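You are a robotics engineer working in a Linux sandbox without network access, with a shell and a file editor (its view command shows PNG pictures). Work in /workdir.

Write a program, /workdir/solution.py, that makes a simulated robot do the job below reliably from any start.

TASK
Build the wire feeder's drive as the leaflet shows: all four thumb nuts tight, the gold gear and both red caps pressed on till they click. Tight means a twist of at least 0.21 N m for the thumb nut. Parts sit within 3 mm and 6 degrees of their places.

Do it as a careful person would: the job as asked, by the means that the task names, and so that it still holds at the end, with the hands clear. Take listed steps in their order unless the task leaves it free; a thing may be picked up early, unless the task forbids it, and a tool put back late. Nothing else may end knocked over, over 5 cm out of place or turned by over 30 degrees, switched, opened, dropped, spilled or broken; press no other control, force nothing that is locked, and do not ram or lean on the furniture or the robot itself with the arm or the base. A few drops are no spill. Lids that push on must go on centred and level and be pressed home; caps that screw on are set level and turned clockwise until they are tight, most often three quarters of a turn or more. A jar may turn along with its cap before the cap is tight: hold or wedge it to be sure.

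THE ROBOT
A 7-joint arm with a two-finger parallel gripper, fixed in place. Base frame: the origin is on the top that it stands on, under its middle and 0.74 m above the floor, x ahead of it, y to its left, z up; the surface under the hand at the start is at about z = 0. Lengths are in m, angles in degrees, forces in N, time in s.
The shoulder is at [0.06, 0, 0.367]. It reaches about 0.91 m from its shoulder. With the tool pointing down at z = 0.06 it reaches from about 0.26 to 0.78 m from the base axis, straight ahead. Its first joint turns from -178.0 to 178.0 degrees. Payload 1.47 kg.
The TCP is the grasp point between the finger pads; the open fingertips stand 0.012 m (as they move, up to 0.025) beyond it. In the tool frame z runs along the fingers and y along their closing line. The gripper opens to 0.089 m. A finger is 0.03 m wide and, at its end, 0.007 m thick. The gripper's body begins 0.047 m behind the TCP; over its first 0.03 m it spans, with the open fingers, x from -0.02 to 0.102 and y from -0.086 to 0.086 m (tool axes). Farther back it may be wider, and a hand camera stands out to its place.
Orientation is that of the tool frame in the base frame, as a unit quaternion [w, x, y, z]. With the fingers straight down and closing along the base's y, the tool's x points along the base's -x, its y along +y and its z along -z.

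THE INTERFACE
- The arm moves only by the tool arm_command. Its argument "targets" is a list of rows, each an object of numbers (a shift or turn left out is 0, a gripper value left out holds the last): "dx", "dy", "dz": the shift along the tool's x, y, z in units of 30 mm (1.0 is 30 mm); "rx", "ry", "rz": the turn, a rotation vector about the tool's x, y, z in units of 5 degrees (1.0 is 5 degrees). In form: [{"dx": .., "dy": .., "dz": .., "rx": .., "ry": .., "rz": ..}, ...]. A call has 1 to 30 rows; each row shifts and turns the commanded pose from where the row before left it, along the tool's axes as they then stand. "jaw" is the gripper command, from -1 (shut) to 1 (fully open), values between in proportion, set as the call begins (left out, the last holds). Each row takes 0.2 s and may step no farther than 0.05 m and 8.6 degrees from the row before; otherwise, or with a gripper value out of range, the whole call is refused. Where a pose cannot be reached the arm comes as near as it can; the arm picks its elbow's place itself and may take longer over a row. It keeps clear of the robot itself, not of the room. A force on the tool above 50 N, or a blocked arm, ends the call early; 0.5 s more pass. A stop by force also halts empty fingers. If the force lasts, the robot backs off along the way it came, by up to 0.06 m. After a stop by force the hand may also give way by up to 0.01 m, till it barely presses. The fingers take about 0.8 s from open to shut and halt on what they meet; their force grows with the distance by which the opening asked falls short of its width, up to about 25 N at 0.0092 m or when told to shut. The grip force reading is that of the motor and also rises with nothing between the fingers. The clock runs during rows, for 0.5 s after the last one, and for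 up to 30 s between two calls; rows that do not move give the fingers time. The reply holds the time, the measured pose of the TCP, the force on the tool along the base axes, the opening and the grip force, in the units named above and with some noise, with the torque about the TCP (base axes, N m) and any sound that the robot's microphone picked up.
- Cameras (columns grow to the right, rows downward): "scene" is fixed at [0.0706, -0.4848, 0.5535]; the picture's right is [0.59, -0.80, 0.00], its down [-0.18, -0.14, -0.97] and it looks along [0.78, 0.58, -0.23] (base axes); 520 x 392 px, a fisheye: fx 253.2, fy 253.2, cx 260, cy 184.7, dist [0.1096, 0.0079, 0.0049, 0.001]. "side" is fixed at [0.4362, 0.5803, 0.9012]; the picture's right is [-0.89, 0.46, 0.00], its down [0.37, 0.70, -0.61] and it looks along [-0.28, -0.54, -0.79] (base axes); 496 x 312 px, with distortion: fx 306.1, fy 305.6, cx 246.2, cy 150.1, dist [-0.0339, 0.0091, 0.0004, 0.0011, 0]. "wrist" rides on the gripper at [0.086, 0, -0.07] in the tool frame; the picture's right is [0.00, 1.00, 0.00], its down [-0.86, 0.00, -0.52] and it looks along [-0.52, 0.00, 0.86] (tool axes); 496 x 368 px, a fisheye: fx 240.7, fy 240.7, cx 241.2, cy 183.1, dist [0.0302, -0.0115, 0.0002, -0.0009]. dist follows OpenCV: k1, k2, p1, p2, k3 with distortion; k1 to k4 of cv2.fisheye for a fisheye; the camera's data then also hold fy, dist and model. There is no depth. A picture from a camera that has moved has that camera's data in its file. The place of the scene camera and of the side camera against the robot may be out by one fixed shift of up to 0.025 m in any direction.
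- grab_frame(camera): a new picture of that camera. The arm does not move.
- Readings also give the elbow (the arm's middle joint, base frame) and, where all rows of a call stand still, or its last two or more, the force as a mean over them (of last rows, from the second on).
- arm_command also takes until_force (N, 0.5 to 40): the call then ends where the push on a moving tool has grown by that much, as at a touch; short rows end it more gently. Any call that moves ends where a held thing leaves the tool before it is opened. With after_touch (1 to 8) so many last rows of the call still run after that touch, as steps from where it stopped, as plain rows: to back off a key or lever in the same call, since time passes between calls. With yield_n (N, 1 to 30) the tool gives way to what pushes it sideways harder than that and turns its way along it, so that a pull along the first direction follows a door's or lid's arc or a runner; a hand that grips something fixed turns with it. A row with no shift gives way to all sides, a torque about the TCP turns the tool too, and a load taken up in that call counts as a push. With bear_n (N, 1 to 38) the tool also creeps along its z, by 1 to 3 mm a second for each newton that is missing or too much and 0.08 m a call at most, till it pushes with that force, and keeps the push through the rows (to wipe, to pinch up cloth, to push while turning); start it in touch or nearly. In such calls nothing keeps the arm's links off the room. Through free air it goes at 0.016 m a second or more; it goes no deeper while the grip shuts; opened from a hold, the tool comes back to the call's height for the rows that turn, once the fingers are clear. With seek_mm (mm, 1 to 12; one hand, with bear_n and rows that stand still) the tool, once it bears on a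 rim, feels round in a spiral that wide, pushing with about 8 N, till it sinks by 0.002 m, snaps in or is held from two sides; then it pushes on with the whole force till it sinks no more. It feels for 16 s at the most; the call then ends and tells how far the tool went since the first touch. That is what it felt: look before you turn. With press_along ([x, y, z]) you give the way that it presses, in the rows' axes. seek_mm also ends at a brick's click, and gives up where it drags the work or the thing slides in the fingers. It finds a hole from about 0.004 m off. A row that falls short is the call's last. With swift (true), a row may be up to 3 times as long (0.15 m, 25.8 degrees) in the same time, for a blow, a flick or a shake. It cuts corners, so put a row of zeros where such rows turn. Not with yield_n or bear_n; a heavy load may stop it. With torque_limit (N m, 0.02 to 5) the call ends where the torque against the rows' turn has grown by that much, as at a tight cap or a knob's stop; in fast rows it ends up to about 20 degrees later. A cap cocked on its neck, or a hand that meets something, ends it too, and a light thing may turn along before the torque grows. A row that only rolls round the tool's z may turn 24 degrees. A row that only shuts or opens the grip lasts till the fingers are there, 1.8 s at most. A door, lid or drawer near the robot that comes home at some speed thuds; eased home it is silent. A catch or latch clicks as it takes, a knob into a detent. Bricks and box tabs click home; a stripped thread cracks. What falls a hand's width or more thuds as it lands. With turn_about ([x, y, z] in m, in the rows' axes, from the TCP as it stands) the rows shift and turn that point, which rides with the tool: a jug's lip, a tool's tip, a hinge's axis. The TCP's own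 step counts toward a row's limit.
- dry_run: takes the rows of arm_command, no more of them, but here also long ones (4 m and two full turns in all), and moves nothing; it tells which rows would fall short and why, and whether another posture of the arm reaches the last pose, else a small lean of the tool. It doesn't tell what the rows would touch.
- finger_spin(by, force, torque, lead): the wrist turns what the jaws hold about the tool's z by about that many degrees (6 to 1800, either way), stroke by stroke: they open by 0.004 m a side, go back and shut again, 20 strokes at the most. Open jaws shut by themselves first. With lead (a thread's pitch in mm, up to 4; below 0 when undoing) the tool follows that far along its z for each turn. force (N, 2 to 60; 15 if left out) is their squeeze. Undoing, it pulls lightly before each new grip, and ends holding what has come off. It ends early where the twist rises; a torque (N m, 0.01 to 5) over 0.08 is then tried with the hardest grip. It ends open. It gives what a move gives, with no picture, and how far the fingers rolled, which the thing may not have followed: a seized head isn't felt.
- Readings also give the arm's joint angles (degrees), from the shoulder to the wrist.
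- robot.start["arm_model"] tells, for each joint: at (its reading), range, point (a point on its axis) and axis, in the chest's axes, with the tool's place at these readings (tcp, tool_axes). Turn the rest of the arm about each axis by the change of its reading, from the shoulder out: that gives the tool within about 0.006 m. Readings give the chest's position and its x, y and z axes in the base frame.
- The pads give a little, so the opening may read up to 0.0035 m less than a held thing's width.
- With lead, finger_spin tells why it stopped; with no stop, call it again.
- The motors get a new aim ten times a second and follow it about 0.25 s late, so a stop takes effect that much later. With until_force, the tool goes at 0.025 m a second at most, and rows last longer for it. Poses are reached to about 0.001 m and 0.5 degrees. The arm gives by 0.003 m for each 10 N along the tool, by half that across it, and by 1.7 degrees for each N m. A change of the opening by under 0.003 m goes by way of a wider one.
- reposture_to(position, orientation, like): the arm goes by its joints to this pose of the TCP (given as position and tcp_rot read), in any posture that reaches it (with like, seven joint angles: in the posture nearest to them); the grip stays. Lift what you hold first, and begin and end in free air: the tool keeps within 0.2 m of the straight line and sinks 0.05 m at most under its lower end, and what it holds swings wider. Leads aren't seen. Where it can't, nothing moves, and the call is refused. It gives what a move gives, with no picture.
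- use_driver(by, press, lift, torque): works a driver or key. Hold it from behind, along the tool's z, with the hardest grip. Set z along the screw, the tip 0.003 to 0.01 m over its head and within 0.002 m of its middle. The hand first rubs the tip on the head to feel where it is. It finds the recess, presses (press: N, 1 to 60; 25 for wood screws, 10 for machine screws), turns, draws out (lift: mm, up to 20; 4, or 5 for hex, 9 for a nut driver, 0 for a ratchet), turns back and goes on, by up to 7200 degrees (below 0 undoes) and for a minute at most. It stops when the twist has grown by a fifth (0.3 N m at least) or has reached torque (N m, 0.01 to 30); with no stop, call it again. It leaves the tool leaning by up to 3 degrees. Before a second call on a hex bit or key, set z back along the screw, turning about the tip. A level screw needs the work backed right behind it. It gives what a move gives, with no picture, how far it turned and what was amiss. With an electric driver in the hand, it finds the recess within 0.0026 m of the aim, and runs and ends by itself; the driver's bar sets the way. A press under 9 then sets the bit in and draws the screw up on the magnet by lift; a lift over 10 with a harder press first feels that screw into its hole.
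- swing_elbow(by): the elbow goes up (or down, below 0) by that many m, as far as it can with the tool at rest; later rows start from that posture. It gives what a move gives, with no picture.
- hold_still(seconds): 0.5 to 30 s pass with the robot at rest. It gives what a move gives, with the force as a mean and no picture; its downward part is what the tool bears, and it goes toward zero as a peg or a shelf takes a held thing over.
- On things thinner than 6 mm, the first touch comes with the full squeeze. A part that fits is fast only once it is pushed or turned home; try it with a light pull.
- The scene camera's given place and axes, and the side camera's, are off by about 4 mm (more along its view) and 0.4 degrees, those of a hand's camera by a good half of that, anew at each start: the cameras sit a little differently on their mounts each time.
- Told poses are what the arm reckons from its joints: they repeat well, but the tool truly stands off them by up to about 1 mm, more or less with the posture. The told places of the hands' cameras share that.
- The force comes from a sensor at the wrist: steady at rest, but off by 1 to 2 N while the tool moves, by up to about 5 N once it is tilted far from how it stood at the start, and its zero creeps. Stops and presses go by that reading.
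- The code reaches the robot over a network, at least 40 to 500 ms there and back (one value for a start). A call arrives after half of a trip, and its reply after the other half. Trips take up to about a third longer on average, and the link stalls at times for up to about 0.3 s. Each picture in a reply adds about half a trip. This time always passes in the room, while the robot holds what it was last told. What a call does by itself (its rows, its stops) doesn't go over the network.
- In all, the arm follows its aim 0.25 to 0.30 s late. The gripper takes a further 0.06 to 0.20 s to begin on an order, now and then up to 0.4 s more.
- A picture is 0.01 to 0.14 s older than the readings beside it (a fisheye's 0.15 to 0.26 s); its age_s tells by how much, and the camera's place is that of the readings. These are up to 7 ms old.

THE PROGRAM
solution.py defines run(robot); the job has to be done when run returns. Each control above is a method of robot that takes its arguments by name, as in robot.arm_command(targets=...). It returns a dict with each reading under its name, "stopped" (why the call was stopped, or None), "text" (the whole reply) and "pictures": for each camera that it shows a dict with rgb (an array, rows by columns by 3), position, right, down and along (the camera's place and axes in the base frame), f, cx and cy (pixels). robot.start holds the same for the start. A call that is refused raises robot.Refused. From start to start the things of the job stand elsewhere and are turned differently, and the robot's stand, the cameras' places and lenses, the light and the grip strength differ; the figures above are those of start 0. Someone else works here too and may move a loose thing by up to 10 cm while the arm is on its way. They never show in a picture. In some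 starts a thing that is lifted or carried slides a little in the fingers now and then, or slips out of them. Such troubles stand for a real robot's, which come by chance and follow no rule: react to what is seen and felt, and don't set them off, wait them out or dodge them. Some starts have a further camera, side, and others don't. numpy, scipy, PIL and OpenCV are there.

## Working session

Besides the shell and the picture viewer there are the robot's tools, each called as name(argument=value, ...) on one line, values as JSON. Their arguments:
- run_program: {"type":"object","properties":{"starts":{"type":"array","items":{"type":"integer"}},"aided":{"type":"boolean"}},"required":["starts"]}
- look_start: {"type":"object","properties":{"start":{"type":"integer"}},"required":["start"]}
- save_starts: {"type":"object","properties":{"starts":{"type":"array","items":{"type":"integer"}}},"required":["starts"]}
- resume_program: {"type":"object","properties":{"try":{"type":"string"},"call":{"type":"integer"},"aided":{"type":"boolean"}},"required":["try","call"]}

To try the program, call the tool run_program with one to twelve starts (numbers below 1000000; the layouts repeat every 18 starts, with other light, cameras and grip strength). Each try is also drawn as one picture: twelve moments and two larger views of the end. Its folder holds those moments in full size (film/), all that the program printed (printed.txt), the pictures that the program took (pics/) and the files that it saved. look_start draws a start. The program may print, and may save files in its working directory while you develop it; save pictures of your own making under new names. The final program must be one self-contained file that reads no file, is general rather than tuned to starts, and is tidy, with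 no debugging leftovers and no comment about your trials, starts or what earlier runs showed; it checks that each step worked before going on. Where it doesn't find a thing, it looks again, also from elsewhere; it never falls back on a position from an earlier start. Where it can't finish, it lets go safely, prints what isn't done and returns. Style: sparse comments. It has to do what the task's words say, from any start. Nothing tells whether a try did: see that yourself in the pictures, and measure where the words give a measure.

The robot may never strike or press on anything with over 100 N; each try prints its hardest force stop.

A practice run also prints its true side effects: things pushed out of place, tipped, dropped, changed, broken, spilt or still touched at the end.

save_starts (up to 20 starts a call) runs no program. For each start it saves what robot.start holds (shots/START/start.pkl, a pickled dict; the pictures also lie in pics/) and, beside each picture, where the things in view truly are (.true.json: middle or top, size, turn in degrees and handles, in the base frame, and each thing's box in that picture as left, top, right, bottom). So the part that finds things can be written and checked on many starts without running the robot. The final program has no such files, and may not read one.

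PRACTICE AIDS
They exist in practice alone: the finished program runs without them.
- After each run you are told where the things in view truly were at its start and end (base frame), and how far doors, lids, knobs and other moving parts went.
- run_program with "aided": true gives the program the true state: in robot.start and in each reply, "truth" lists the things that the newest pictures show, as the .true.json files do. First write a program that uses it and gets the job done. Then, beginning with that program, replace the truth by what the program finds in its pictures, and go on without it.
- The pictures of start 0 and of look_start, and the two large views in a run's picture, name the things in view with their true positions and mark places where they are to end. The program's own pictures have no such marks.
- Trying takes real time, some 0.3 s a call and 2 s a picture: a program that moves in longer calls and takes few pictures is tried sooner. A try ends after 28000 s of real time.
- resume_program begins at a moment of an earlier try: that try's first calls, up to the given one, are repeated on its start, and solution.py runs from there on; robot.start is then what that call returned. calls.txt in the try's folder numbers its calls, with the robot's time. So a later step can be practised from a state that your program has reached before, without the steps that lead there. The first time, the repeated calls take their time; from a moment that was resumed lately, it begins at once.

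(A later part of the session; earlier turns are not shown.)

run_program(starts=[144,145,147,148,149,151,153,155,156,159,160,161], aided=true)

```text
start 144: the program ran to its end; ended at 1145 s after 471 calls; force stops 0; side effects: none; picture: runs/033_start144/film.png
truly, at the start (base frame, m): inlet guide middle [0.357, -0.084, 0.02], turned -138.0 degrees; middle guide middle [0.067, 0.405, 0.02], turned -7.0 degrees; outlet guide middle [0.272, -0.227, 0.02], turned -57.0 degrees; roll gear middle [0.316, 0.267, 0.014], turned 176.0 degrees; grooved roll middle [0.326, 0.182, 0.006], turned 101.0 degrees; pressure arm middle [0.397, 0.245, 0.019], turned -121.0 degrees; pressure roll middle [0.386, 0.099, 0.006], turned 180.0 degrees; roll gear middle [0.298, -0.155, 0.014], turned 121.0 degrees; grooved roll middle [0.116, -0.352, 0.006], turned 38.0 degrees; pressure arm middle [0.173, 0.183, 0.019], turned -142.0 degrees; pressure roll middle [0.28, -0.326, 0.006], turned 127.0 degrees; drive gear middle [0.23, 0.327, 0.012], turned 43.0 degrees; roll cap middle [0.246, 0.405, 0.008], turned -13.0 degrees; thumb nut middle [0.334, 0.353, 0.009], turned 176.0 degrees; thumb nut middle [0.056, 0.298, 0.009], turned 131.0 degrees; roll cap middle [0.172, -0.365, 0.008], turned -9.0 degrees
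truly, at the end (base frame, m): inlet guide middle [0.258, 0.087, 0.058], turned -90.0 degrees; middle guide middle [0.258, 0.015, 0.058], turned -90.0 degrees; outlet guide middle [0.258, -0.057, 0.058], turned -91.0 degrees; roll gear middle [0.238, -0.019, 0.06], turned 113.0 degrees; grooved roll middle [0.239, 0.049, 0.068], turned 91.0 degrees; pressure arm middle [0.289, 0.075, 0.065], turned -112.0 degrees; pressure roll middle [0.278, 0.049, 0.068], turned -133.0 degrees; roll gear middle [0.238, 0.049, 0.06], turned 170.0 degrees; grooved roll middle [0.238, -0.018, 0.068], turned 106.0 degrees; pressure arm middle [0.288, -0.045, 0.065], turned 112.0 degrees; pressure roll middle [0.278, -0.019, 0.068], turned 148.0 degrees; drive gear middle [0.217, 0.015, 0.058], turned -7.0 degrees; roll cap middle [0.278, -0.019, 0.082], turned -86.0 degrees; thumb nut middle [0.238, -0.019, 0.083], turned -162.0 degrees; thumb nut middle [0.298, 0.099, 0.07], turned 155.0 degrees; roll cap middle [0.278, 0.049, 0.082], turned 61.0 degrees
Trying again: the fingers didn't get the pressure arm.
The drive is built.
max err 2.5
sim 1144 s, real 1340 s, 471 calls

start 145: the program ran to its end; ended at 1086 s after 457 calls; force stops 0; side effects: none; picture: runs/033_start145/film.png
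truly, at the start (base frame, m): inlet guide middle [0.675, 0.201, 0.02], turned 166.0 degrees; middle guide middle [0.315, 0.106, 0.02], turned -71.0 degrees; outlet guide middle [0.259, -0.256, 0.02], turned -153.0 degrees; roll gear middle [0.451, -0.009, 0.014], turned -15.0 degrees; grooved roll middle [0.53, 0.055, 0.006], turned 174.0 degrees; pressure arm middle [0.419, 0.322, 0.019], turned 172.0 degrees; pressure roll middle [0.489, 0.186, 0.006], turned 121.0 degrees; roll gear middle [0.248, -0.418, 0.014], turned 46.0 degrees; grooved roll middle [0.07, -0.323, 0.006], turned 143.0 degrees; pressure arm middle [0.245, 0.112, 0.019], turned 22.0 degrees; pressure roll middle [0.146, -0.279, 0.006], turned -11.0 degrees; drive gear middle [0.416, 0.061, 0.012], turned 121.0 degrees; roll cap middle [0.24, 0.212, 0.008], turned 47.0 degrees; thumb nut middle [0.591, 0.002, 0.009], turned -166.0 degrees; thumb nut middle [0.6, 0.163, 0.009], turned 17.0 degrees; roll cap middle [0.265, -0.317, 0.008], turned 47.0 degrees
truly, at the end (base frame, m): inlet guide middle [0.35, -0.015, 0.058], turned -135.0 degrees; middle guide middle [0.299, -0.065, 0.058], turned -135.0 degrees; outlet guide middle [0.248, -0.117, 0.058], turned -136.0 degrees; roll gear middle [0.309, -0.027, 0.06], turned -21.0 degrees; grooved roll middle [0.309, -0.027, 0.068], turned 129.0 degrees; pressure arm middle [0.278, -0.13, 0.065], turned 67.0 degrees; pressure roll middle [0.289, -0.104, 0.068], turned 96.0 degrees; roll gear middle [0.261, -0.076, 0.06], turned 91.0 degrees; grooved roll middle [0.262, -0.076, 0.068], turned -101.0 degrees; pressure arm middle [0.363, -0.045, 0.065], turned -157.0 degrees; pressure roll middle [0.337, -0.056, 0.068], turned 56.0 degrees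; drive gear middle [0.27, -0.037, 0.058], turned 107.0 degrees; roll cap middle [0.289, -0.104, 0.082], turned -27.0 degrees; thumb nut middle [0.309, -0.028, 0.083], turned -105.0 degrees; thumb nut middle [0.387, -0.035, 0.07], turned 138.0 degrees; roll cap middle [0.337, -0.056, 0.082], turned 92.0 degrees
The drive is built.
OFF grooved roll [ 3.1 -1.   0. ] 0 0
OFF thumb nut [ 2.3 -1.1 -0.5] 0 0
max err 3.3
sim 1085 s, real 1292 s, 457 calls

start 147: the program ran to its end; ended at 2528 s after 1384 calls; force stops 0; side effects: none; picture: runs/033_start147/film.png
truly, at the start (base frame, m): inlet guide middle [0.349, 0.18, 0.02], turned 171.0 degrees; middle guide middle [0.394, 0.078, 0.02], turned 140.0 degrees; outlet guide middle [0.45, -0.01, 0.02], turned -50.0 degrees; roll gear middle [0.315, 0.232, 0.014], turned 22.0 degrees; grooved roll middle [0.374, 0.348, 0.006], turned 123.0 degrees; pressure arm middle [0.469, 0.162, 0.019], turned 139.0 degrees; pressure roll middle [0.465, 0.411, 0.006], turned 170.0 degrees; roll gear middle [0.209, -0.296, 0.014], turned 151.0 degrees; grooved roll middle [0.076, -0.3, 0.006], turned 144.0 degrees; pressure arm middle [-0.005, -0.203, 0.019], turned 34.0 degrees; pressure roll middle [0.169, -0.196, 0.006], turned 48.0 degrees; drive gear middle [0.506, 0.067, 0.012], turned -4.0 degrees; roll cap middle [0.431, -0.046, 0.008], turned 140.0 degrees; thumb nut middle [0.487, 0.332, 0.009], turned 28.0 degrees; thumb nut middle [0.545, 0.233, 0.009], turned 99.0 degrees; roll cap middle [0.353, -0.085, 0.008], turned -73.0 degrees
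truly, at the end (base frame, m): inlet guide middle [0.315, 0.091, 0.058], turned -135.0 degrees; middle guide middle [0.264, 0.04, 0.058], turned 45.0 degrees; outlet guide middle [0.213, -0.01, 0.058], turned -135.0 degrees; roll gear middle [0.226, 0.03, 0.06], turned -3.0 degrees; grooved roll middle [0.274, 0.079, 0.068], turned 138.0 degrees; pressure arm middle [0.328, 0.061, 0.065], turned -157.0 degrees; pressure roll middle [0.465, 0.411, 0.006], turned 170.0 degrees; roll gear middle [0.274, 0.079, 0.06], turned -125.0 degrees; grooved roll middle [0.226, 0.03, 0.068], turned 179.0 degrees; pressure arm middle [0.243, -0.024, 0.065], turned 67.0 degrees; pressure roll middle [0.169, -0.196, 0.006], turned 48.0 degrees; drive gear middle [0.234, 0.07, 0.058], turned 11.0 degrees; roll cap middle [0.431, -0.046, 0.008], turned 140.0 degrees; thumb nut middle [0.661, 0.204, 0.009], turned -124.0 degrees; thumb nut middle [0.351, 0.071, 0.07], turned 128.0 degrees; roll cap middle [0.353, -0.085, 0.008], turned -73.0 degrees
Trying again: the thumb nut slipped out of the fingers.
Trying again: no thumb nut was found.
Trying again: no thumb nut was found.
Trying again: no thumb nut was found.
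Trying again: no thumb nut was found.
Trying again: no thumb nut was found.
Trying again: no thumb nut was found.
Trying again: no thumb nut was found.
Trying again: no thumb nut was found.
Trying again: no thumb nut was found.
Trying again: no thumb nut was found.
Trying again: no thumb nut was found.
Trying again: no thumb nut was found.
Trying again: no thumb nut was found.
Trying again: no thumb nut was found.
Not home: thumb nut, pressure roll, pressure roll, red cap, red cap.
OFF thumb nut [  0.8  -0.8 -14.5] 0 0
max err 14.5
sim 2527 s, real 2081 s, 1384 calls

start 148: the program ran to its end; ended at 1102 s after 483 calls; force stops 0; side effects: none; picture: runs/033_start148/film.png
truly, at the start (base frame, m): inlet guide middle [0.212, 0.253, 0.02], turned -104.0 degrees; middle guide middle [0.258, 0.582, 0.02], turned 152.0 degrees; outlet guide middle [0.284, -0.141, 0.02], turned -102.0 degrees; roll gear middle [0.367, 0.182, 0.014], turned 109.0 degrees; grooved roll middle [0.155, 0.465, 0.006], turned -9.0 degrees; pressure arm middle [0.135, 0.317, 0.019], turned -115.0 degrees; pressure roll middle [0.394, 0.253, 0.006], turned -100.0 degrees; roll gear middle [0.429, -0.01, 0.014], turned -133.0 degrees; grooved roll middle [0.166, -0.202, 0.006], turned -135.0 degrees; pressure arm middle [0.401, -0.101, 0.019], turned -157.0 degrees; pressure roll middle [0.408, -0.321, 0.006], turned 119.0 degrees; drive gear middle [0.083, 0.503, 0.012], turned -123.0 degrees; roll cap middle [0.34, 0.397, 0.008], turned -12.0 degrees; thumb nut middle [0.312, 0.454, 0.009], turned -132.0 degrees; thumb nut middle [0.403, 0.345, 0.009], turned -23.0 degrees; roll cap middle [0.088, -0.276, 0.008], turned 5.0 degrees
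truly, at the end (base frame, m): inlet guide middle [0.258, 0.187, 0.058], turned -90.0 degrees; middle guide middle [0.258, 0.115, 0.058], turned 91.0 degrees; outlet guide middle [0.258, 0.043, 0.058], turned -91.0 degrees; roll gear middle [0.238, 0.149, 0.06], turned 120.0 degrees; grooved roll middle [0.238, 0.081, 0.068], turned -15.0 degrees; pressure arm middle [0.288, 0.175, 0.065], turned -112.0 degrees; pressure roll middle [0.277, 0.149, 0.068], turned -105.0 degrees; roll gear middle [0.238, 0.081, 0.06], turned -126.0 degrees; grooved roll middle [0.238, 0.149, 0.068], turned -135.0 degrees; pressure arm middle [0.288, 0.055, 0.065], turned 112.0 degrees; pressure roll middle [0.278, 0.081, 0.068], turned -165.0 degrees; drive gear middle [0.217, 0.115, 0.058], turned 147.0 degrees; roll cap middle [0.278, 0.149, 0.082], turned -72.0 degrees; thumb nut middle [0.298, 0.031, 0.07], turned -137.0 degrees; thumb nut middle [0.238, 0.081, 0.083], turned 94.0 degrees; roll cap middle [0.278, 0.081, 0.082], turned 105.0 degrees
Trying again: the fingers didn't get the roll gear.
The drive is built.
max err 1.3
sim 1102 s, real 1312 s, 483 calls

start 149: the program ran to its end; ended at 1089 s after 432 calls; force stops 0; side effects: none; picture: runs/033_start149/film.png
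truly, at the start (base frame, m): inlet guide middle [-0.013, 0.65, 0.02], turned 115.0 degrees; middle guide middle [0.363, 0.505, 0.02], turned -160.0 degrees; outlet guide middle [0.364, 0.31, 0.02], turned 59.0 degrees; roll gear middle [0.093, 0.458, 0.014], turned 91.0 degrees; grooved roll middle [0.205, 0.668, 0.006], turned 66.0 degrees; pressure arm middle [0.403, 0.675, 0.019], turned -1.0 degrees; pressure roll middle [0.201, 0.741, 0.006], turned -97.0 degrees; roll gear middle [0.203, 0.094, 0.014], turned 46.0 degrees; grooved roll middle [0.243, -0.029, 0.006], turned 57.0 degrees; pressure arm middle [0.237, 0.252, 0.019], turned -122.0 degrees; pressure roll middle [0.34, 0.189, 0.006], turned -84.0 degrees; drive gear middle [0.422, 0.322, 0.012], turned 48.0 degrees; roll cap middle [0.177, 0.562, 0.008], turned -8.0 degrees; thumb nut middle [0.368, 0.56, 0.009], turned -85.0 degrees; thumb nut middle [0.315, 0.756, 0.009], turned 32.0 degrees; roll cap middle [0.475, 0.138, 0.008], turned -113.0 degrees
truly, at the end (base frame, m): inlet guide middle [0.258, 0.487, 0.058], turned -90.0 degrees; middle guide middle [0.258, 0.415, 0.058], turned -90.0 degrees; outlet guide middle [0.258, 0.343, 0.058], turned -89.0 degrees; roll gear middle [0.238, 0.449, 0.06], turned 71.0 degrees; grooved roll middle [0.238, 0.45, 0.068], turned 136.0 degrees; pressure arm middle [0.289, 0.355, 0.065], turned 112.0 degrees; pressure roll middle [0.278, 0.381, 0.068], turned -83.0 degrees; roll gear middle [0.238, 0.381, 0.06], turned 97.0 degrees; grooved roll middle [0.238, 0.382, 0.068], turned 57.0 degrees; pressure arm middle [0.288, 0.475, 0.065], turned -111.0 degrees; pressure roll middle [0.278, 0.449, 0.068], turned -74.0 degrees; drive gear middle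 [0.216, 0.415, 0.058], turned 78.0 degrees; roll cap middle [0.278, 0.449, 0.082], turned -18.0 degrees; thumb nut middle [0.238, 0.449, 0.083], turned 81.0 degrees; thumb nut middle [0.298, 0.499, 0.07], turned 129.0 degrees; roll cap middle [0.278, 0.381, 0.082], turned -43.0 degrees
The drive is built.
max err 1.3
sim 1088 s, real 1260 s, 432 calls

start 151: the program ran to its end; ended at 1179 s after 471 calls; force stops 0; side effects: none; picture: runs/033_start151/film.png
truly, at the start (base frame, m): inlet guide middle [0.325, 0.399, 0.02], turned -41.0 degrees; middle guide middle [0.449, 0.284, 0.02], turned 10.0 degrees; outlet guide middle [0.297, -0.176, 0.02], turned -82.0 degrees; roll gear middle [0.179, 0.258, 0.014], turned 82.0 degrees; grooved roll middle [0.303, 0.519, 0.006], turned -92.0 degrees; pressure arm middle [0.416, 0.048, 0.019], turned -6.0 degrees; pressure roll middle [0.299, 0.329, 0.006], turned 153.0 degrees; roll gear middle [0.518, -0.28, 0.014], turned -74.0 degrees; grooved roll middle [0.38, -0.34, 0.006], turned -94.0 degrees; pressure arm middle [0.397, 0.13, 0.019], turned 116.0 degrees; pressure roll middle [0.314, -0.05, 0.006], turned 71.0 degrees; drive gear middle [0.31, 0.26, 0.012], turned -90.0 degrees; roll cap middle [0.071, 0.405, 0.008], turned 41.0 degrees; thumb nut middle [0.231, 0.475, 0.009], turned 177.0 degrees; thumb nut middle [0.161, 0.359, 0.009], turned 143.0 degrees; roll cap middle [0.365, -0.288, 0.008], turned -27.0 degrees
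truly, at the end (base frame, m): inlet guide middle [0.258, 0.187, 0.058], turned -90.0 degrees; middle guide middle [0.258, 0.115, 0.058], turned -90.0 degrees; outlet guide middle [0.258, 0.043, 0.058], turned -90.0 degrees; roll gear middle [0.238, 0.149, 0.06], turned 132.0 degrees; grooved roll middle [0.238, 0.149, 0.068], turned -2.0 degrees; pressure arm middle [0.288, 0.175, 0.065], turned -111.0 degrees; pressure roll middle [0.278, 0.081, 0.068], turned 136.0 degrees; roll gear middle [0.238, 0.081, 0.06], turned -65.0 degrees; grooved roll middle [0.238, 0.081, 0.068], turned -46.0 degrees; pressure arm middle [0.288, 0.055, 0.065], turned 112.0 degrees; pressure roll middle [0.278, 0.149, 0.068], turned 121.0 degrees; drive gear middle [0.217, 0.115, 0.058], turned -100.0 degrees; roll cap middle [0.278, 0.149, 0.082], turned -23.0 degrees; thumb nut middle [0.298, 0.031, 0.07], turned 160.0 degrees; thumb nut middle [0.238, 0.149, 0.083], turned 170.0 degrees; roll cap middle [0.278, 0.081, 0.082], turned 33.0 degrees
Trying again: the outlet guide slid in the fingers.
The drive is built.
max err 0.7
sim 1179 s, real 1383 s, 471 calls

start 153: the program ran to its end; ended at 995 s after 401 calls; force stops 0; side effects: none; picture: runs/033_start153/film.png
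truly, at the start (base frame, m): inlet guide middle [0.37, 0.004, 0.02], turned -50.0 degrees; middle guide middle [0.334, -0.029, 0.02], turned -117.0 degrees; outlet guide middle [0.104, -0.587, 0.02], turned 145.0 degrees; roll gear middle [0.442, -0.079, 0.014], turned -68.0 degrees; grooved roll middle [0.563, 0.18, 0.006], turned 41.0 degrees; pressure arm middle [0.262, 0.144, 0.019], turned -16.0 degrees; pressure roll middle [0.376, -0.236, 0.006], turned -145.0 degrees; roll gear middle [0.016, -0.429, 0.014], turned -50.0 degrees; grooved roll middle [0.079, -0.284, 0.006], turned 50.0 degrees; pressure arm middle [0.103, -0.371, 0.019], turned 43.0 degrees; pressure roll middle [0.322, -0.285, 0.006], turned -146.0 degrees; drive gear middle [0.503, 0.085, 0.012], turned 124.0 degrees; roll cap middle [0.358, -0.168, 0.008], turned 97.0 degrees; thumb nut middle [0.558, 0.059, 0.009], turned -46.0 degrees; thumb nut middle [0.387, 0.066, 0.009], turned -73.0 degrees; roll cap middle [-0.128, -0.492, 0.008], turned -122.0 degrees
truly, at the end (base frame, m): inlet guide middle [0.279, -0.086, 0.058], turned -135.0 degrees; middle guide middle [0.228, -0.137, 0.058], turned -135.0 degrees; outlet guide middle [0.177, -0.188, 0.058], turned -136.0 degrees; roll gear middle [0.239, -0.098, 0.06], turned -84.0 degrees; grooved roll middle [0.19, -0.146, 0.068], turned 3.0 degrees; pressure arm middle [0.207, -0.2, 0.065], turned 67.0 degrees; pressure roll middle [0.218, -0.175, 0.068], turned -81.0 degrees; roll gear middle [0.19, -0.146, 0.06], turned 2.0 degrees; grooved roll middle [0.239, -0.098, 0.068], turned 27.0 degrees; pressure arm middle [0.293, -0.116, 0.065], turned -157.0 degrees; pressure roll middle [0.267, -0.127, 0.068], turned -90.0 degrees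; drive gear middle [0.199, -0.107, 0.058], turned 80.0 degrees; roll cap middle [0.267, -0.127, 0.082], turned 92.0 degrees; thumb nut middle [0.316, -0.105, 0.07], turned -58.0 degrees; thumb nut middle [0.19, -0.146, 0.083], turned -40.0 degrees; roll cap middle [0.218, -0.174, 0.082], turned -97.0 degrees
The drive is built.
max err 1.9
sim 994 s, real 1171 s, 401 calls

start 155: the program ran to its end; ended at 1130 s after 422 calls; force stops 0; side effects: none; picture: runs/033_start155/film.png
truly, at the start (base frame, m): inlet guide middle [0.221, 0.405, 0.02], turned 94.0 degrees; middle guide middle [0.221, 0.452, 0.02], turned 91.0 degrees; outlet guide middle [0.424, 0.241, 0.02], turned 44.0 degrees; roll gear middle [0.262, 0.535, 0.014], turned -3.0 degrees; grooved roll middle [0.137, 0.554, 0.006], turned 162.0 degrees; pressure arm middle [0.126, 0.26, 0.019], turned -76.0 degrees; pressure roll middle [0.481, 0.456, 0.006], turned -124.0 degrees; roll gear middle [0.449, -0.229, 0.014], turned -107.0 degrees; grooved roll middle [0.195, -0.115, 0.006], turned 43.0 degrees; pressure arm middle [0.33, 0.003, 0.019], turned 59.0 degrees; pressure roll middle [0.421, 0.006, 0.006], turned -87.0 degrees; drive gear middle [0.35, 0.356, 0.012], turned -134.0 degrees; roll cap middle [0.157, 0.396, 0.008], turned 79.0 degrees; thumb nut middle [0.029, 0.362, 0.009], turned 149.0 degrees; thumb nut middle [0.352, 0.282, 0.009], turned 171.0 degrees; roll cap middle [0.379, -0.148, 0.008], turned 111.0 degrees
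truly, at the end (base frame, m): inlet guide middle [0.258, 0.299, 0.058], turned 90.0 degrees; middle guide middle [0.258, 0.215, 0.058], turned 90.0 degrees; outlet guide middle [0.258, 0.143, 0.058], turned -90.0 degrees; roll gear middle [0.238, 0.249, 0.06], turned -64.0 degrees; grooved roll middle [0.239, 0.25, 0.068], turned -178.0 degrees; pressure arm middle [0.289, 0.275, 0.065], turned -112.0 degrees; pressure roll middle [0.278, 0.181, 0.068], turned -154.0 degrees; roll gear middle [0.238, 0.181, 0.06], turned -36.0 degrees; grooved roll middle [0.238, 0.182, 0.068], turned 63.0 degrees; pressure arm middle [0.289, 0.155, 0.065], turned 112.0 degrees; pressure roll middle [0.278, 0.249, 0.068], turned -37.0 degrees; drive gear middle [0.217, 0.215, 0.058], turned -133.0 degrees; roll cap middle [0.278, 0.249, 0.082], turned 50.0 degrees; thumb nut middle [0.238, 0.181, 0.083], turned 155.0 degrees; thumb nut middle [0.238, 0.249, 0.083], turned 69.0 degrees; roll cap middle [0.278, 0.181, 0.082], turned 170.0 degrees
The drive is built.
OFF inlet guide [-0.7 11.2  0.2] 180 0
max err 11.2
sim 1129 s, real 1275 s, 422 calls

start 156: the program ran to its end; ended at 996 s after 420 calls; force stops 0; side effects: none; picture: runs/033_start156/film.png
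truly, at the start (base frame, m): inlet guide middle [0.081, 0.75, 0.02], turned -108.0 degrees; middle guide middle [0.352, 0.399, 0.02], turned 5.0 degrees; outlet guide middle [0.269, 0.057, 0.02], turned 143.0 degrees; roll gear middle [0.161, 0.498, 0.014], turned -94.0 degrees; grooved roll middle [0.116, 0.427, 0.006], turned 54.0 degrees; pressure arm middle [0.406, 0.506, 0.019], turned 4.0 degrees; pressure roll middle [0.167, 0.651, 0.006], turned 133.0 degrees; roll gear middle [0.379, -0.045, 0.014], turned -21.0 degrees; grooved roll middle [0.224, -0.13, 0.006], turned 158.0 degrees; pressure arm middle [0.446, 0.256, 0.019], turned -97.0 degrees; pressure roll middle [0.463, 0.039, 0.006], turned -121.0 degrees; drive gear middle [0.291, 0.171, 0.012], turned 169.0 degrees; roll cap middle [0.249, 0.637, 0.008], turned -9.0 degrees; thumb nut middle [0.306, 0.462, 0.009], turned -84.0 degrees; thumb nut middle [0.267, 0.56, 0.009], turned -81.0 degrees; roll cap middle [0.453, -0.076, 0.008], turned 74.0 degrees
truly, at the end (base frame, m): inlet guide middle [0.258, 0.387, 0.058], turned -90.0 degrees; middle guide middle [0.258, 0.315, 0.058], turned 90.0 degrees; outlet guide middle [0.258, 0.243, 0.058], turned -90.0 degrees; roll gear middle [0.238, 0.349, 0.06], turned -150.0 degrees; grooved roll middle [0.238, 0.349, 0.068], turned -135.0 degrees; pressure arm middle [0.289, 0.255, 0.065], turned 112.0 degrees; pressure roll middle [0.279, 0.281, 0.068], turned 53.0 degrees; roll gear middle [0.238, 0.281, 0.06], turned 45.0 degrees; grooved roll middle [0.237, 0.281, 0.068], turned -170.0 degrees; pressure arm middle [0.288, 0.375, 0.065], turned -112.0 degrees; pressure roll middle [0.278, 0.35, 0.068], turned -103.0 degrees; drive gear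 middle [0.216, 0.315, 0.058], turned -82.0 degrees; roll cap middle [0.278, 0.349, 0.082], turned -8.0 degrees; thumb nut middle [0.238, 0.349, 0.083], turned 73.0 degrees; thumb nut middle [0.298, 0.399, 0.07], turned 53.0 degrees; roll cap middle [0.278, 0.281, 0.082], turned 124.0 degrees
Trying again: the grooved roll slipped out of the fingers.
Trying again: the grooved roll slipped out of the fingers.
Trying again: the grooved roll slipped out of the fingers.
The drive is built.
max err 1.4
sim 996 s, real 1106 s, 420 calls

start 159: the program ran to its end; ended at 1093 s after 444 calls; force stops 0; side effects: none; picture: runs/033_start159/film.png
truly, at the start (base frame, m): inlet guide middle [0.105, 0.338, 0.02], turned -89.0 degrees; middle guide middle [0.184, 0.107, 0.02], turned 39.0 degrees; outlet guide middle [0.478, 0.363, 0.02], turned -39.0 degrees; roll gear middle [0.057, 0.273, 0.014], turned -149.0 degrees; grooved roll middle [0.358, 0.105, 0.006], turned -127.0 degrees; pressure arm middle [0.161, 0.215, 0.019], turned 119.0 degrees; pressure roll middle [0.286, 0.421, 0.006], turned -87.0 degrees; roll gear middle [0.409, 0.43, 0.014], turned 35.0 degrees; grooved roll middle [0.69, 0.241, 0.006], turned 21.0 degrees; pressure arm middle [0.715, 0.414, 0.019], turned -44.0 degrees; pressure roll middle [0.645, 0.316, 0.006], turned 120.0 degrees; drive gear middle [0.211, 0.314, 0.012], turned 92.0 degrees; roll cap middle [0.234, 0.365, 0.008], turned -124.0 degrees; thumb nut middle [0.263, 0.14, 0.009], turned -173.0 degrees; thumb nut middle [0.232, 0.242, 0.009], turned 27.0 degrees; roll cap middle [0.635, 0.374, 0.008], turned 100.0 degrees
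truly, at the end (base frame, m): inlet guide middle [0.313, 0.258, 0.058], turned 0.0 degrees; middle guide middle [0.385, 0.258, 0.058], turned -180.0 degrees; outlet guide middle [0.457, 0.258, 0.058], turned 0.0 degrees; roll gear middle [0.351, 0.238, 0.06], turned 171.0 degrees; grooved roll middle [0.351, 0.237, 0.068], turned -87.0 degrees; pressure arm middle [0.445, 0.289, 0.065], turned -159.0 degrees; pressure roll middle [0.351, 0.278, 0.068], turned -128.0 degrees; roll gear middle [0.419, 0.238, 0.06], turned -5.0 degrees; grooved roll middle [0.418, 0.237, 0.068], turned 121.0 degrees; pressure arm middle [0.325, 0.288, 0.065], turned -22.0 degrees; pressure roll middle [0.419, 0.279, 0.068], turned -179.0 degrees; drive gear middle [0.385, 0.216, 0.058], turned 62.0 degrees; roll cap middle [0.351, 0.278, 0.082], turned -135.0 degrees; thumb nut middle [0.419, 0.238, 0.083], turned -106.0 degrees; thumb nut middle [0.351, 0.238, 0.083], turned 177.0 degrees; roll cap middle [0.419, 0.279, 0.082], turned 120.0 degrees
The drive is built.
OFF red cap [1.1 2.2 0.3] 0 0
max err 2.5
sim 1093 s, real 1281 s, 444 calls

start 160: the program ran to its end; ended at 1118 s after 677 calls; force stops 0; side effects: none; picture: runs/033_start160/film.png
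truly, at the start (base frame, m): inlet guide middle [0.392, 0.05, 0.02], turned -146.0 degrees; middle guide middle [0.602, 0.212, 0.02], turned -110.0 degrees; outlet guide middle [0.214, -0.417, 0.02], turned 2.0 degrees; roll gear middle [0.469, 0.283, 0.014], turned -79.0 degrees; grooved roll middle [0.34, 0.221, 0.006], turned 175.0 degrees; pressure arm middle [0.263, 0.103, 0.019], turned 110.0 degrees; pressure roll middle [0.576, -0.008, 0.006], turned -66.0 degrees; roll gear middle [-0.058, -0.373, 0.014], turned -7.0 degrees; grooved roll middle [0.31, -0.288, 0.006], turned -58.0 degrees; pressure arm middle [0.197, -0.217, 0.019], turned -125.0 degrees; pressure roll middle [0.288, -0.208, 0.006], turned 135.0 degrees; drive gear middle [0.519, 0.127, 0.012], turned -60.0 degrees; roll cap middle [0.43, -0.064, 0.008], turned 12.0 degrees; thumb nut middle [0.417, 0.245, 0.009], turned 24.0 degrees; thumb nut middle [0.491, -0.014, 0.009], turned -98.0 degrees; roll cap middle [0.079, -0.228, 0.008], turned -102.0 degrees
truly, at the end (base frame, m): inlet guide middle [0.35, -0.015, 0.058], turned -135.0 degrees; middle guide middle [0.3, -0.066, 0.058], turned -135.0 degrees; outlet guide middle [0.249, -0.117, 0.058], turned -135.0 degrees; roll gear middle [0.309, -0.027, 0.06], turned -73.0 degrees; grooved roll middle [0.309, -0.027, 0.068], turned 22.0 degrees; pressure arm middle [0.278, -0.129, 0.065], turned 67.0 degrees; pressure roll middle [0.576, -0.008, 0.006], turned -66.0 degrees; roll gear middle [0.261, -0.076, 0.06], turned 107.0 degrees; grooved roll middle [0.322, -0.233, 0.006], turned -41.0 degrees; pressure arm middle [0.363, -0.045, 0.065], turned -157.0 degrees; pressure roll middle [0.288, -0.208, 0.006], turned 135.0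 degrees; drive gear middle [0.27, -0.037, 0.058], turned -85.0 degrees; roll cap middle [0.43, -0.064, 0.008], turned 12.0 degrees; thumb nut middle [0.417, 0.245, 0.009], turned 24.0 degrees; thumb nut middle [0.491, -0.014, 0.009], turned -98.0 degrees; roll cap middle [0.079, -0.228, 0.008], turned -102.0 degrees
Trying again: the roll gear slid in the fingers.
Trying again: the pressure arm slipped out of the fingers.
Trying again: the grooved roll slipped out of the fingers.
Trying again: the grooved roll slid in the fingers.
Trying again: the grooved roll isn't where it was.
Trying again: the grooved roll isn't where it was.
Trying again: no grooved roll was found.
Trying again: the grooved roll isn't where it was.
Trying again: the grooved roll isn't where it was.
Trying again: the grooved roll isn't where it was.
Trying again: no grooved roll was found.
Trying again: the grooved roll can't be gripped where it lies.
Trying again: the grooved roll can't be gripped where it lies.
Trying again: the grooved roll can't be gripped where it lies.
Trying again: the grooved roll can't be gripped where it lies.
Trying again: the grooved roll can't be gripped where it lies.
Trying again: the grooved roll can't be gripped where it lies.
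Trying again: the grooved roll can't be gripped where it lies.
Trying again: the grooved roll can't be gripped where it lies.
Not home: grooved roll, thumb nut, thumb nut, thumb nut, thumb nut, pressure roll, pressure roll, red cap, red cap.
max err 1.0
sim 1117 s, real 1226 s, 677 calls

start 161: the program ran to its end; ended at 1091 s after 467 calls; force stops 0; side effects: none; picture: runs/033_start161/film.png
truly, at the start (base frame, m): inlet guide middle [0.449, 0.186, 0.02], turned -86.0 degrees; middle guide middle [0.441, 0.139, 0.02], turned -61.0 degrees; outlet guide middle [0.405, 0.089, 0.02], turned -97.0 degrees; roll gear middle [0.086, 0.374, 0.014], turned 103.0 degrees; grooved roll middle [0.127, 0.265, 0.006], turned 128.0 degrees; pressure arm middle [0.427, 0.301, 0.019], turned -135.0 degrees; pressure roll middle [0.362, 0.168, 0.006], turned -1.0 degrees; roll gear middle [0.231, -0.13, 0.014], turned -113.0 degrees; grooved roll middle [0.302, -0.344, 0.006], turned 4.0 degrees; pressure arm middle [0.284, -0.25, 0.019], turned 25.0 degrees; pressure roll middle [0.43, -0.201, 0.006], turned 156.0 degrees; drive gear middle [0.117, 0.474, 0.012], turned 87.0 degrees; roll cap middle [0.26, 0.3, 0.008], turned -137.0 degrees; thumb nut middle [0.25, 0.491, 0.009], turned -18.0 degrees; thumb nut middle [0.105, 0.53, 0.009], turned 58.0 degrees; roll cap middle [0.413, -0.295, 0.008], turned -36.0 degrees
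truly, at the end (base frame, m): inlet guide middle [0.258, 0.187, 0.058], turned -89.0 degrees; middle guide middle [0.258, 0.115, 0.058], turned -90.0 degrees; outlet guide middle [0.258, 0.043, 0.058], turned -90.0 degrees; roll gear middle [0.238, 0.081, 0.06], turned 73.0 degrees; grooved roll middle [0.238, 0.149, 0.068], turned 19.0 degrees; pressure arm middle [0.289, 0.175, 0.065], turned -111.0 degrees; pressure roll middle [0.279, 0.081, 0.068], turned -61.0 degrees; roll gear middle [0.238, 0.149, 0.06], turned -33.0 degrees; grooved roll middle [0.238, 0.081, 0.068], turned 124.0 degrees; pressure arm middle [0.289, 0.056, 0.065], turned 111.0 degrees; pressure roll middle [0.279, 0.149, 0.068], turned -114.0 degrees; drive gear middle [0.217, 0.115, 0.058], turned 87.0 degrees; roll cap middle [0.279, 0.149, 0.082], turned -167.0 degrees; thumb nut middle [0.298, 0.199, 0.07], turned -2.0 degrees; thumb nut middle [0.298, 0.031, 0.07], turned 55.0 degrees; roll cap middle [0.279, 0.082, 0.082], turned 24.0 degrees
Trying again: the pressure roll can't be gripped where it lies.
The drive is built.
max err 1.3
sim 1091 s, real 1320 s, 467 calls
```

```bash
cd /workdir; ls; ls src dev; wc -l src/*; cat /tmp/p.py; ls runs | tail -15
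```

```text
build.sh
dev
mont.py
pics
runs
shots
solution.py
src
start0
dev:
b1.py
bench.pkl
c10.py
c11.py
c4.py
c5.py
c6.py
c7.py
c8.py
c9.py
cal5.pkl
e1.py
e2.py
e3.py
e4.py
e5.py
e6.py
e7.py
fit.py
hist.py
k1.py
kin.py
m1.py
m2.py
map.py
mkbench.py
mock.py
n.sh
o.sh
r1.py
r2.py
r3.py
r4.py
r5.py
rf.py
rg.py
rooms.py
s1.py
s2.py
s3.py
s4.py
s5.py
s6.py
s7.py
s8.py
sol.py
src_v1
src_v2
src_v3
src_v4
sw.py
t1.py
t2.py
t3.py
t4.py
t5.py
t6.py
t7.py
t8.py
tilts.py
tl.py
trace.py
v1.py
v2.py
v3.py
v4.py
wander.py
x_arm.py
x_base.py

src:
a_geometry.py
b_parts.py
c_body.py
d_view.py
e_scene.py
f_find.py
g_arm.py
h_grip.py
i_job.py
  196 src/a_geometry.py
  102 src/b_parts.py
  148 src/c_body.py
  161 src/d_view.py
   95 src/e_scene.py
  191 src/f_find.py
  223 src/g_arm.py
   91 src/h_grip.py
  441 src/i_job.py
 1648 total
import re
def sub(f,a,b,n=1):
    s=open('src/'+f).read(); assert s.count(a)>=1,(f,a); assert n==0 or s.count(a)==n,(f,a,s.count(a)); open('src/'+f,'w').write(s.replace(a,b))
031_start142
031_start143
032_start142
033_start144
033_start145
033_start147
033_start148
033_start149
033_start151
033_start153
033_start155
033_start156
033_start159
033_start160
033_start161
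```

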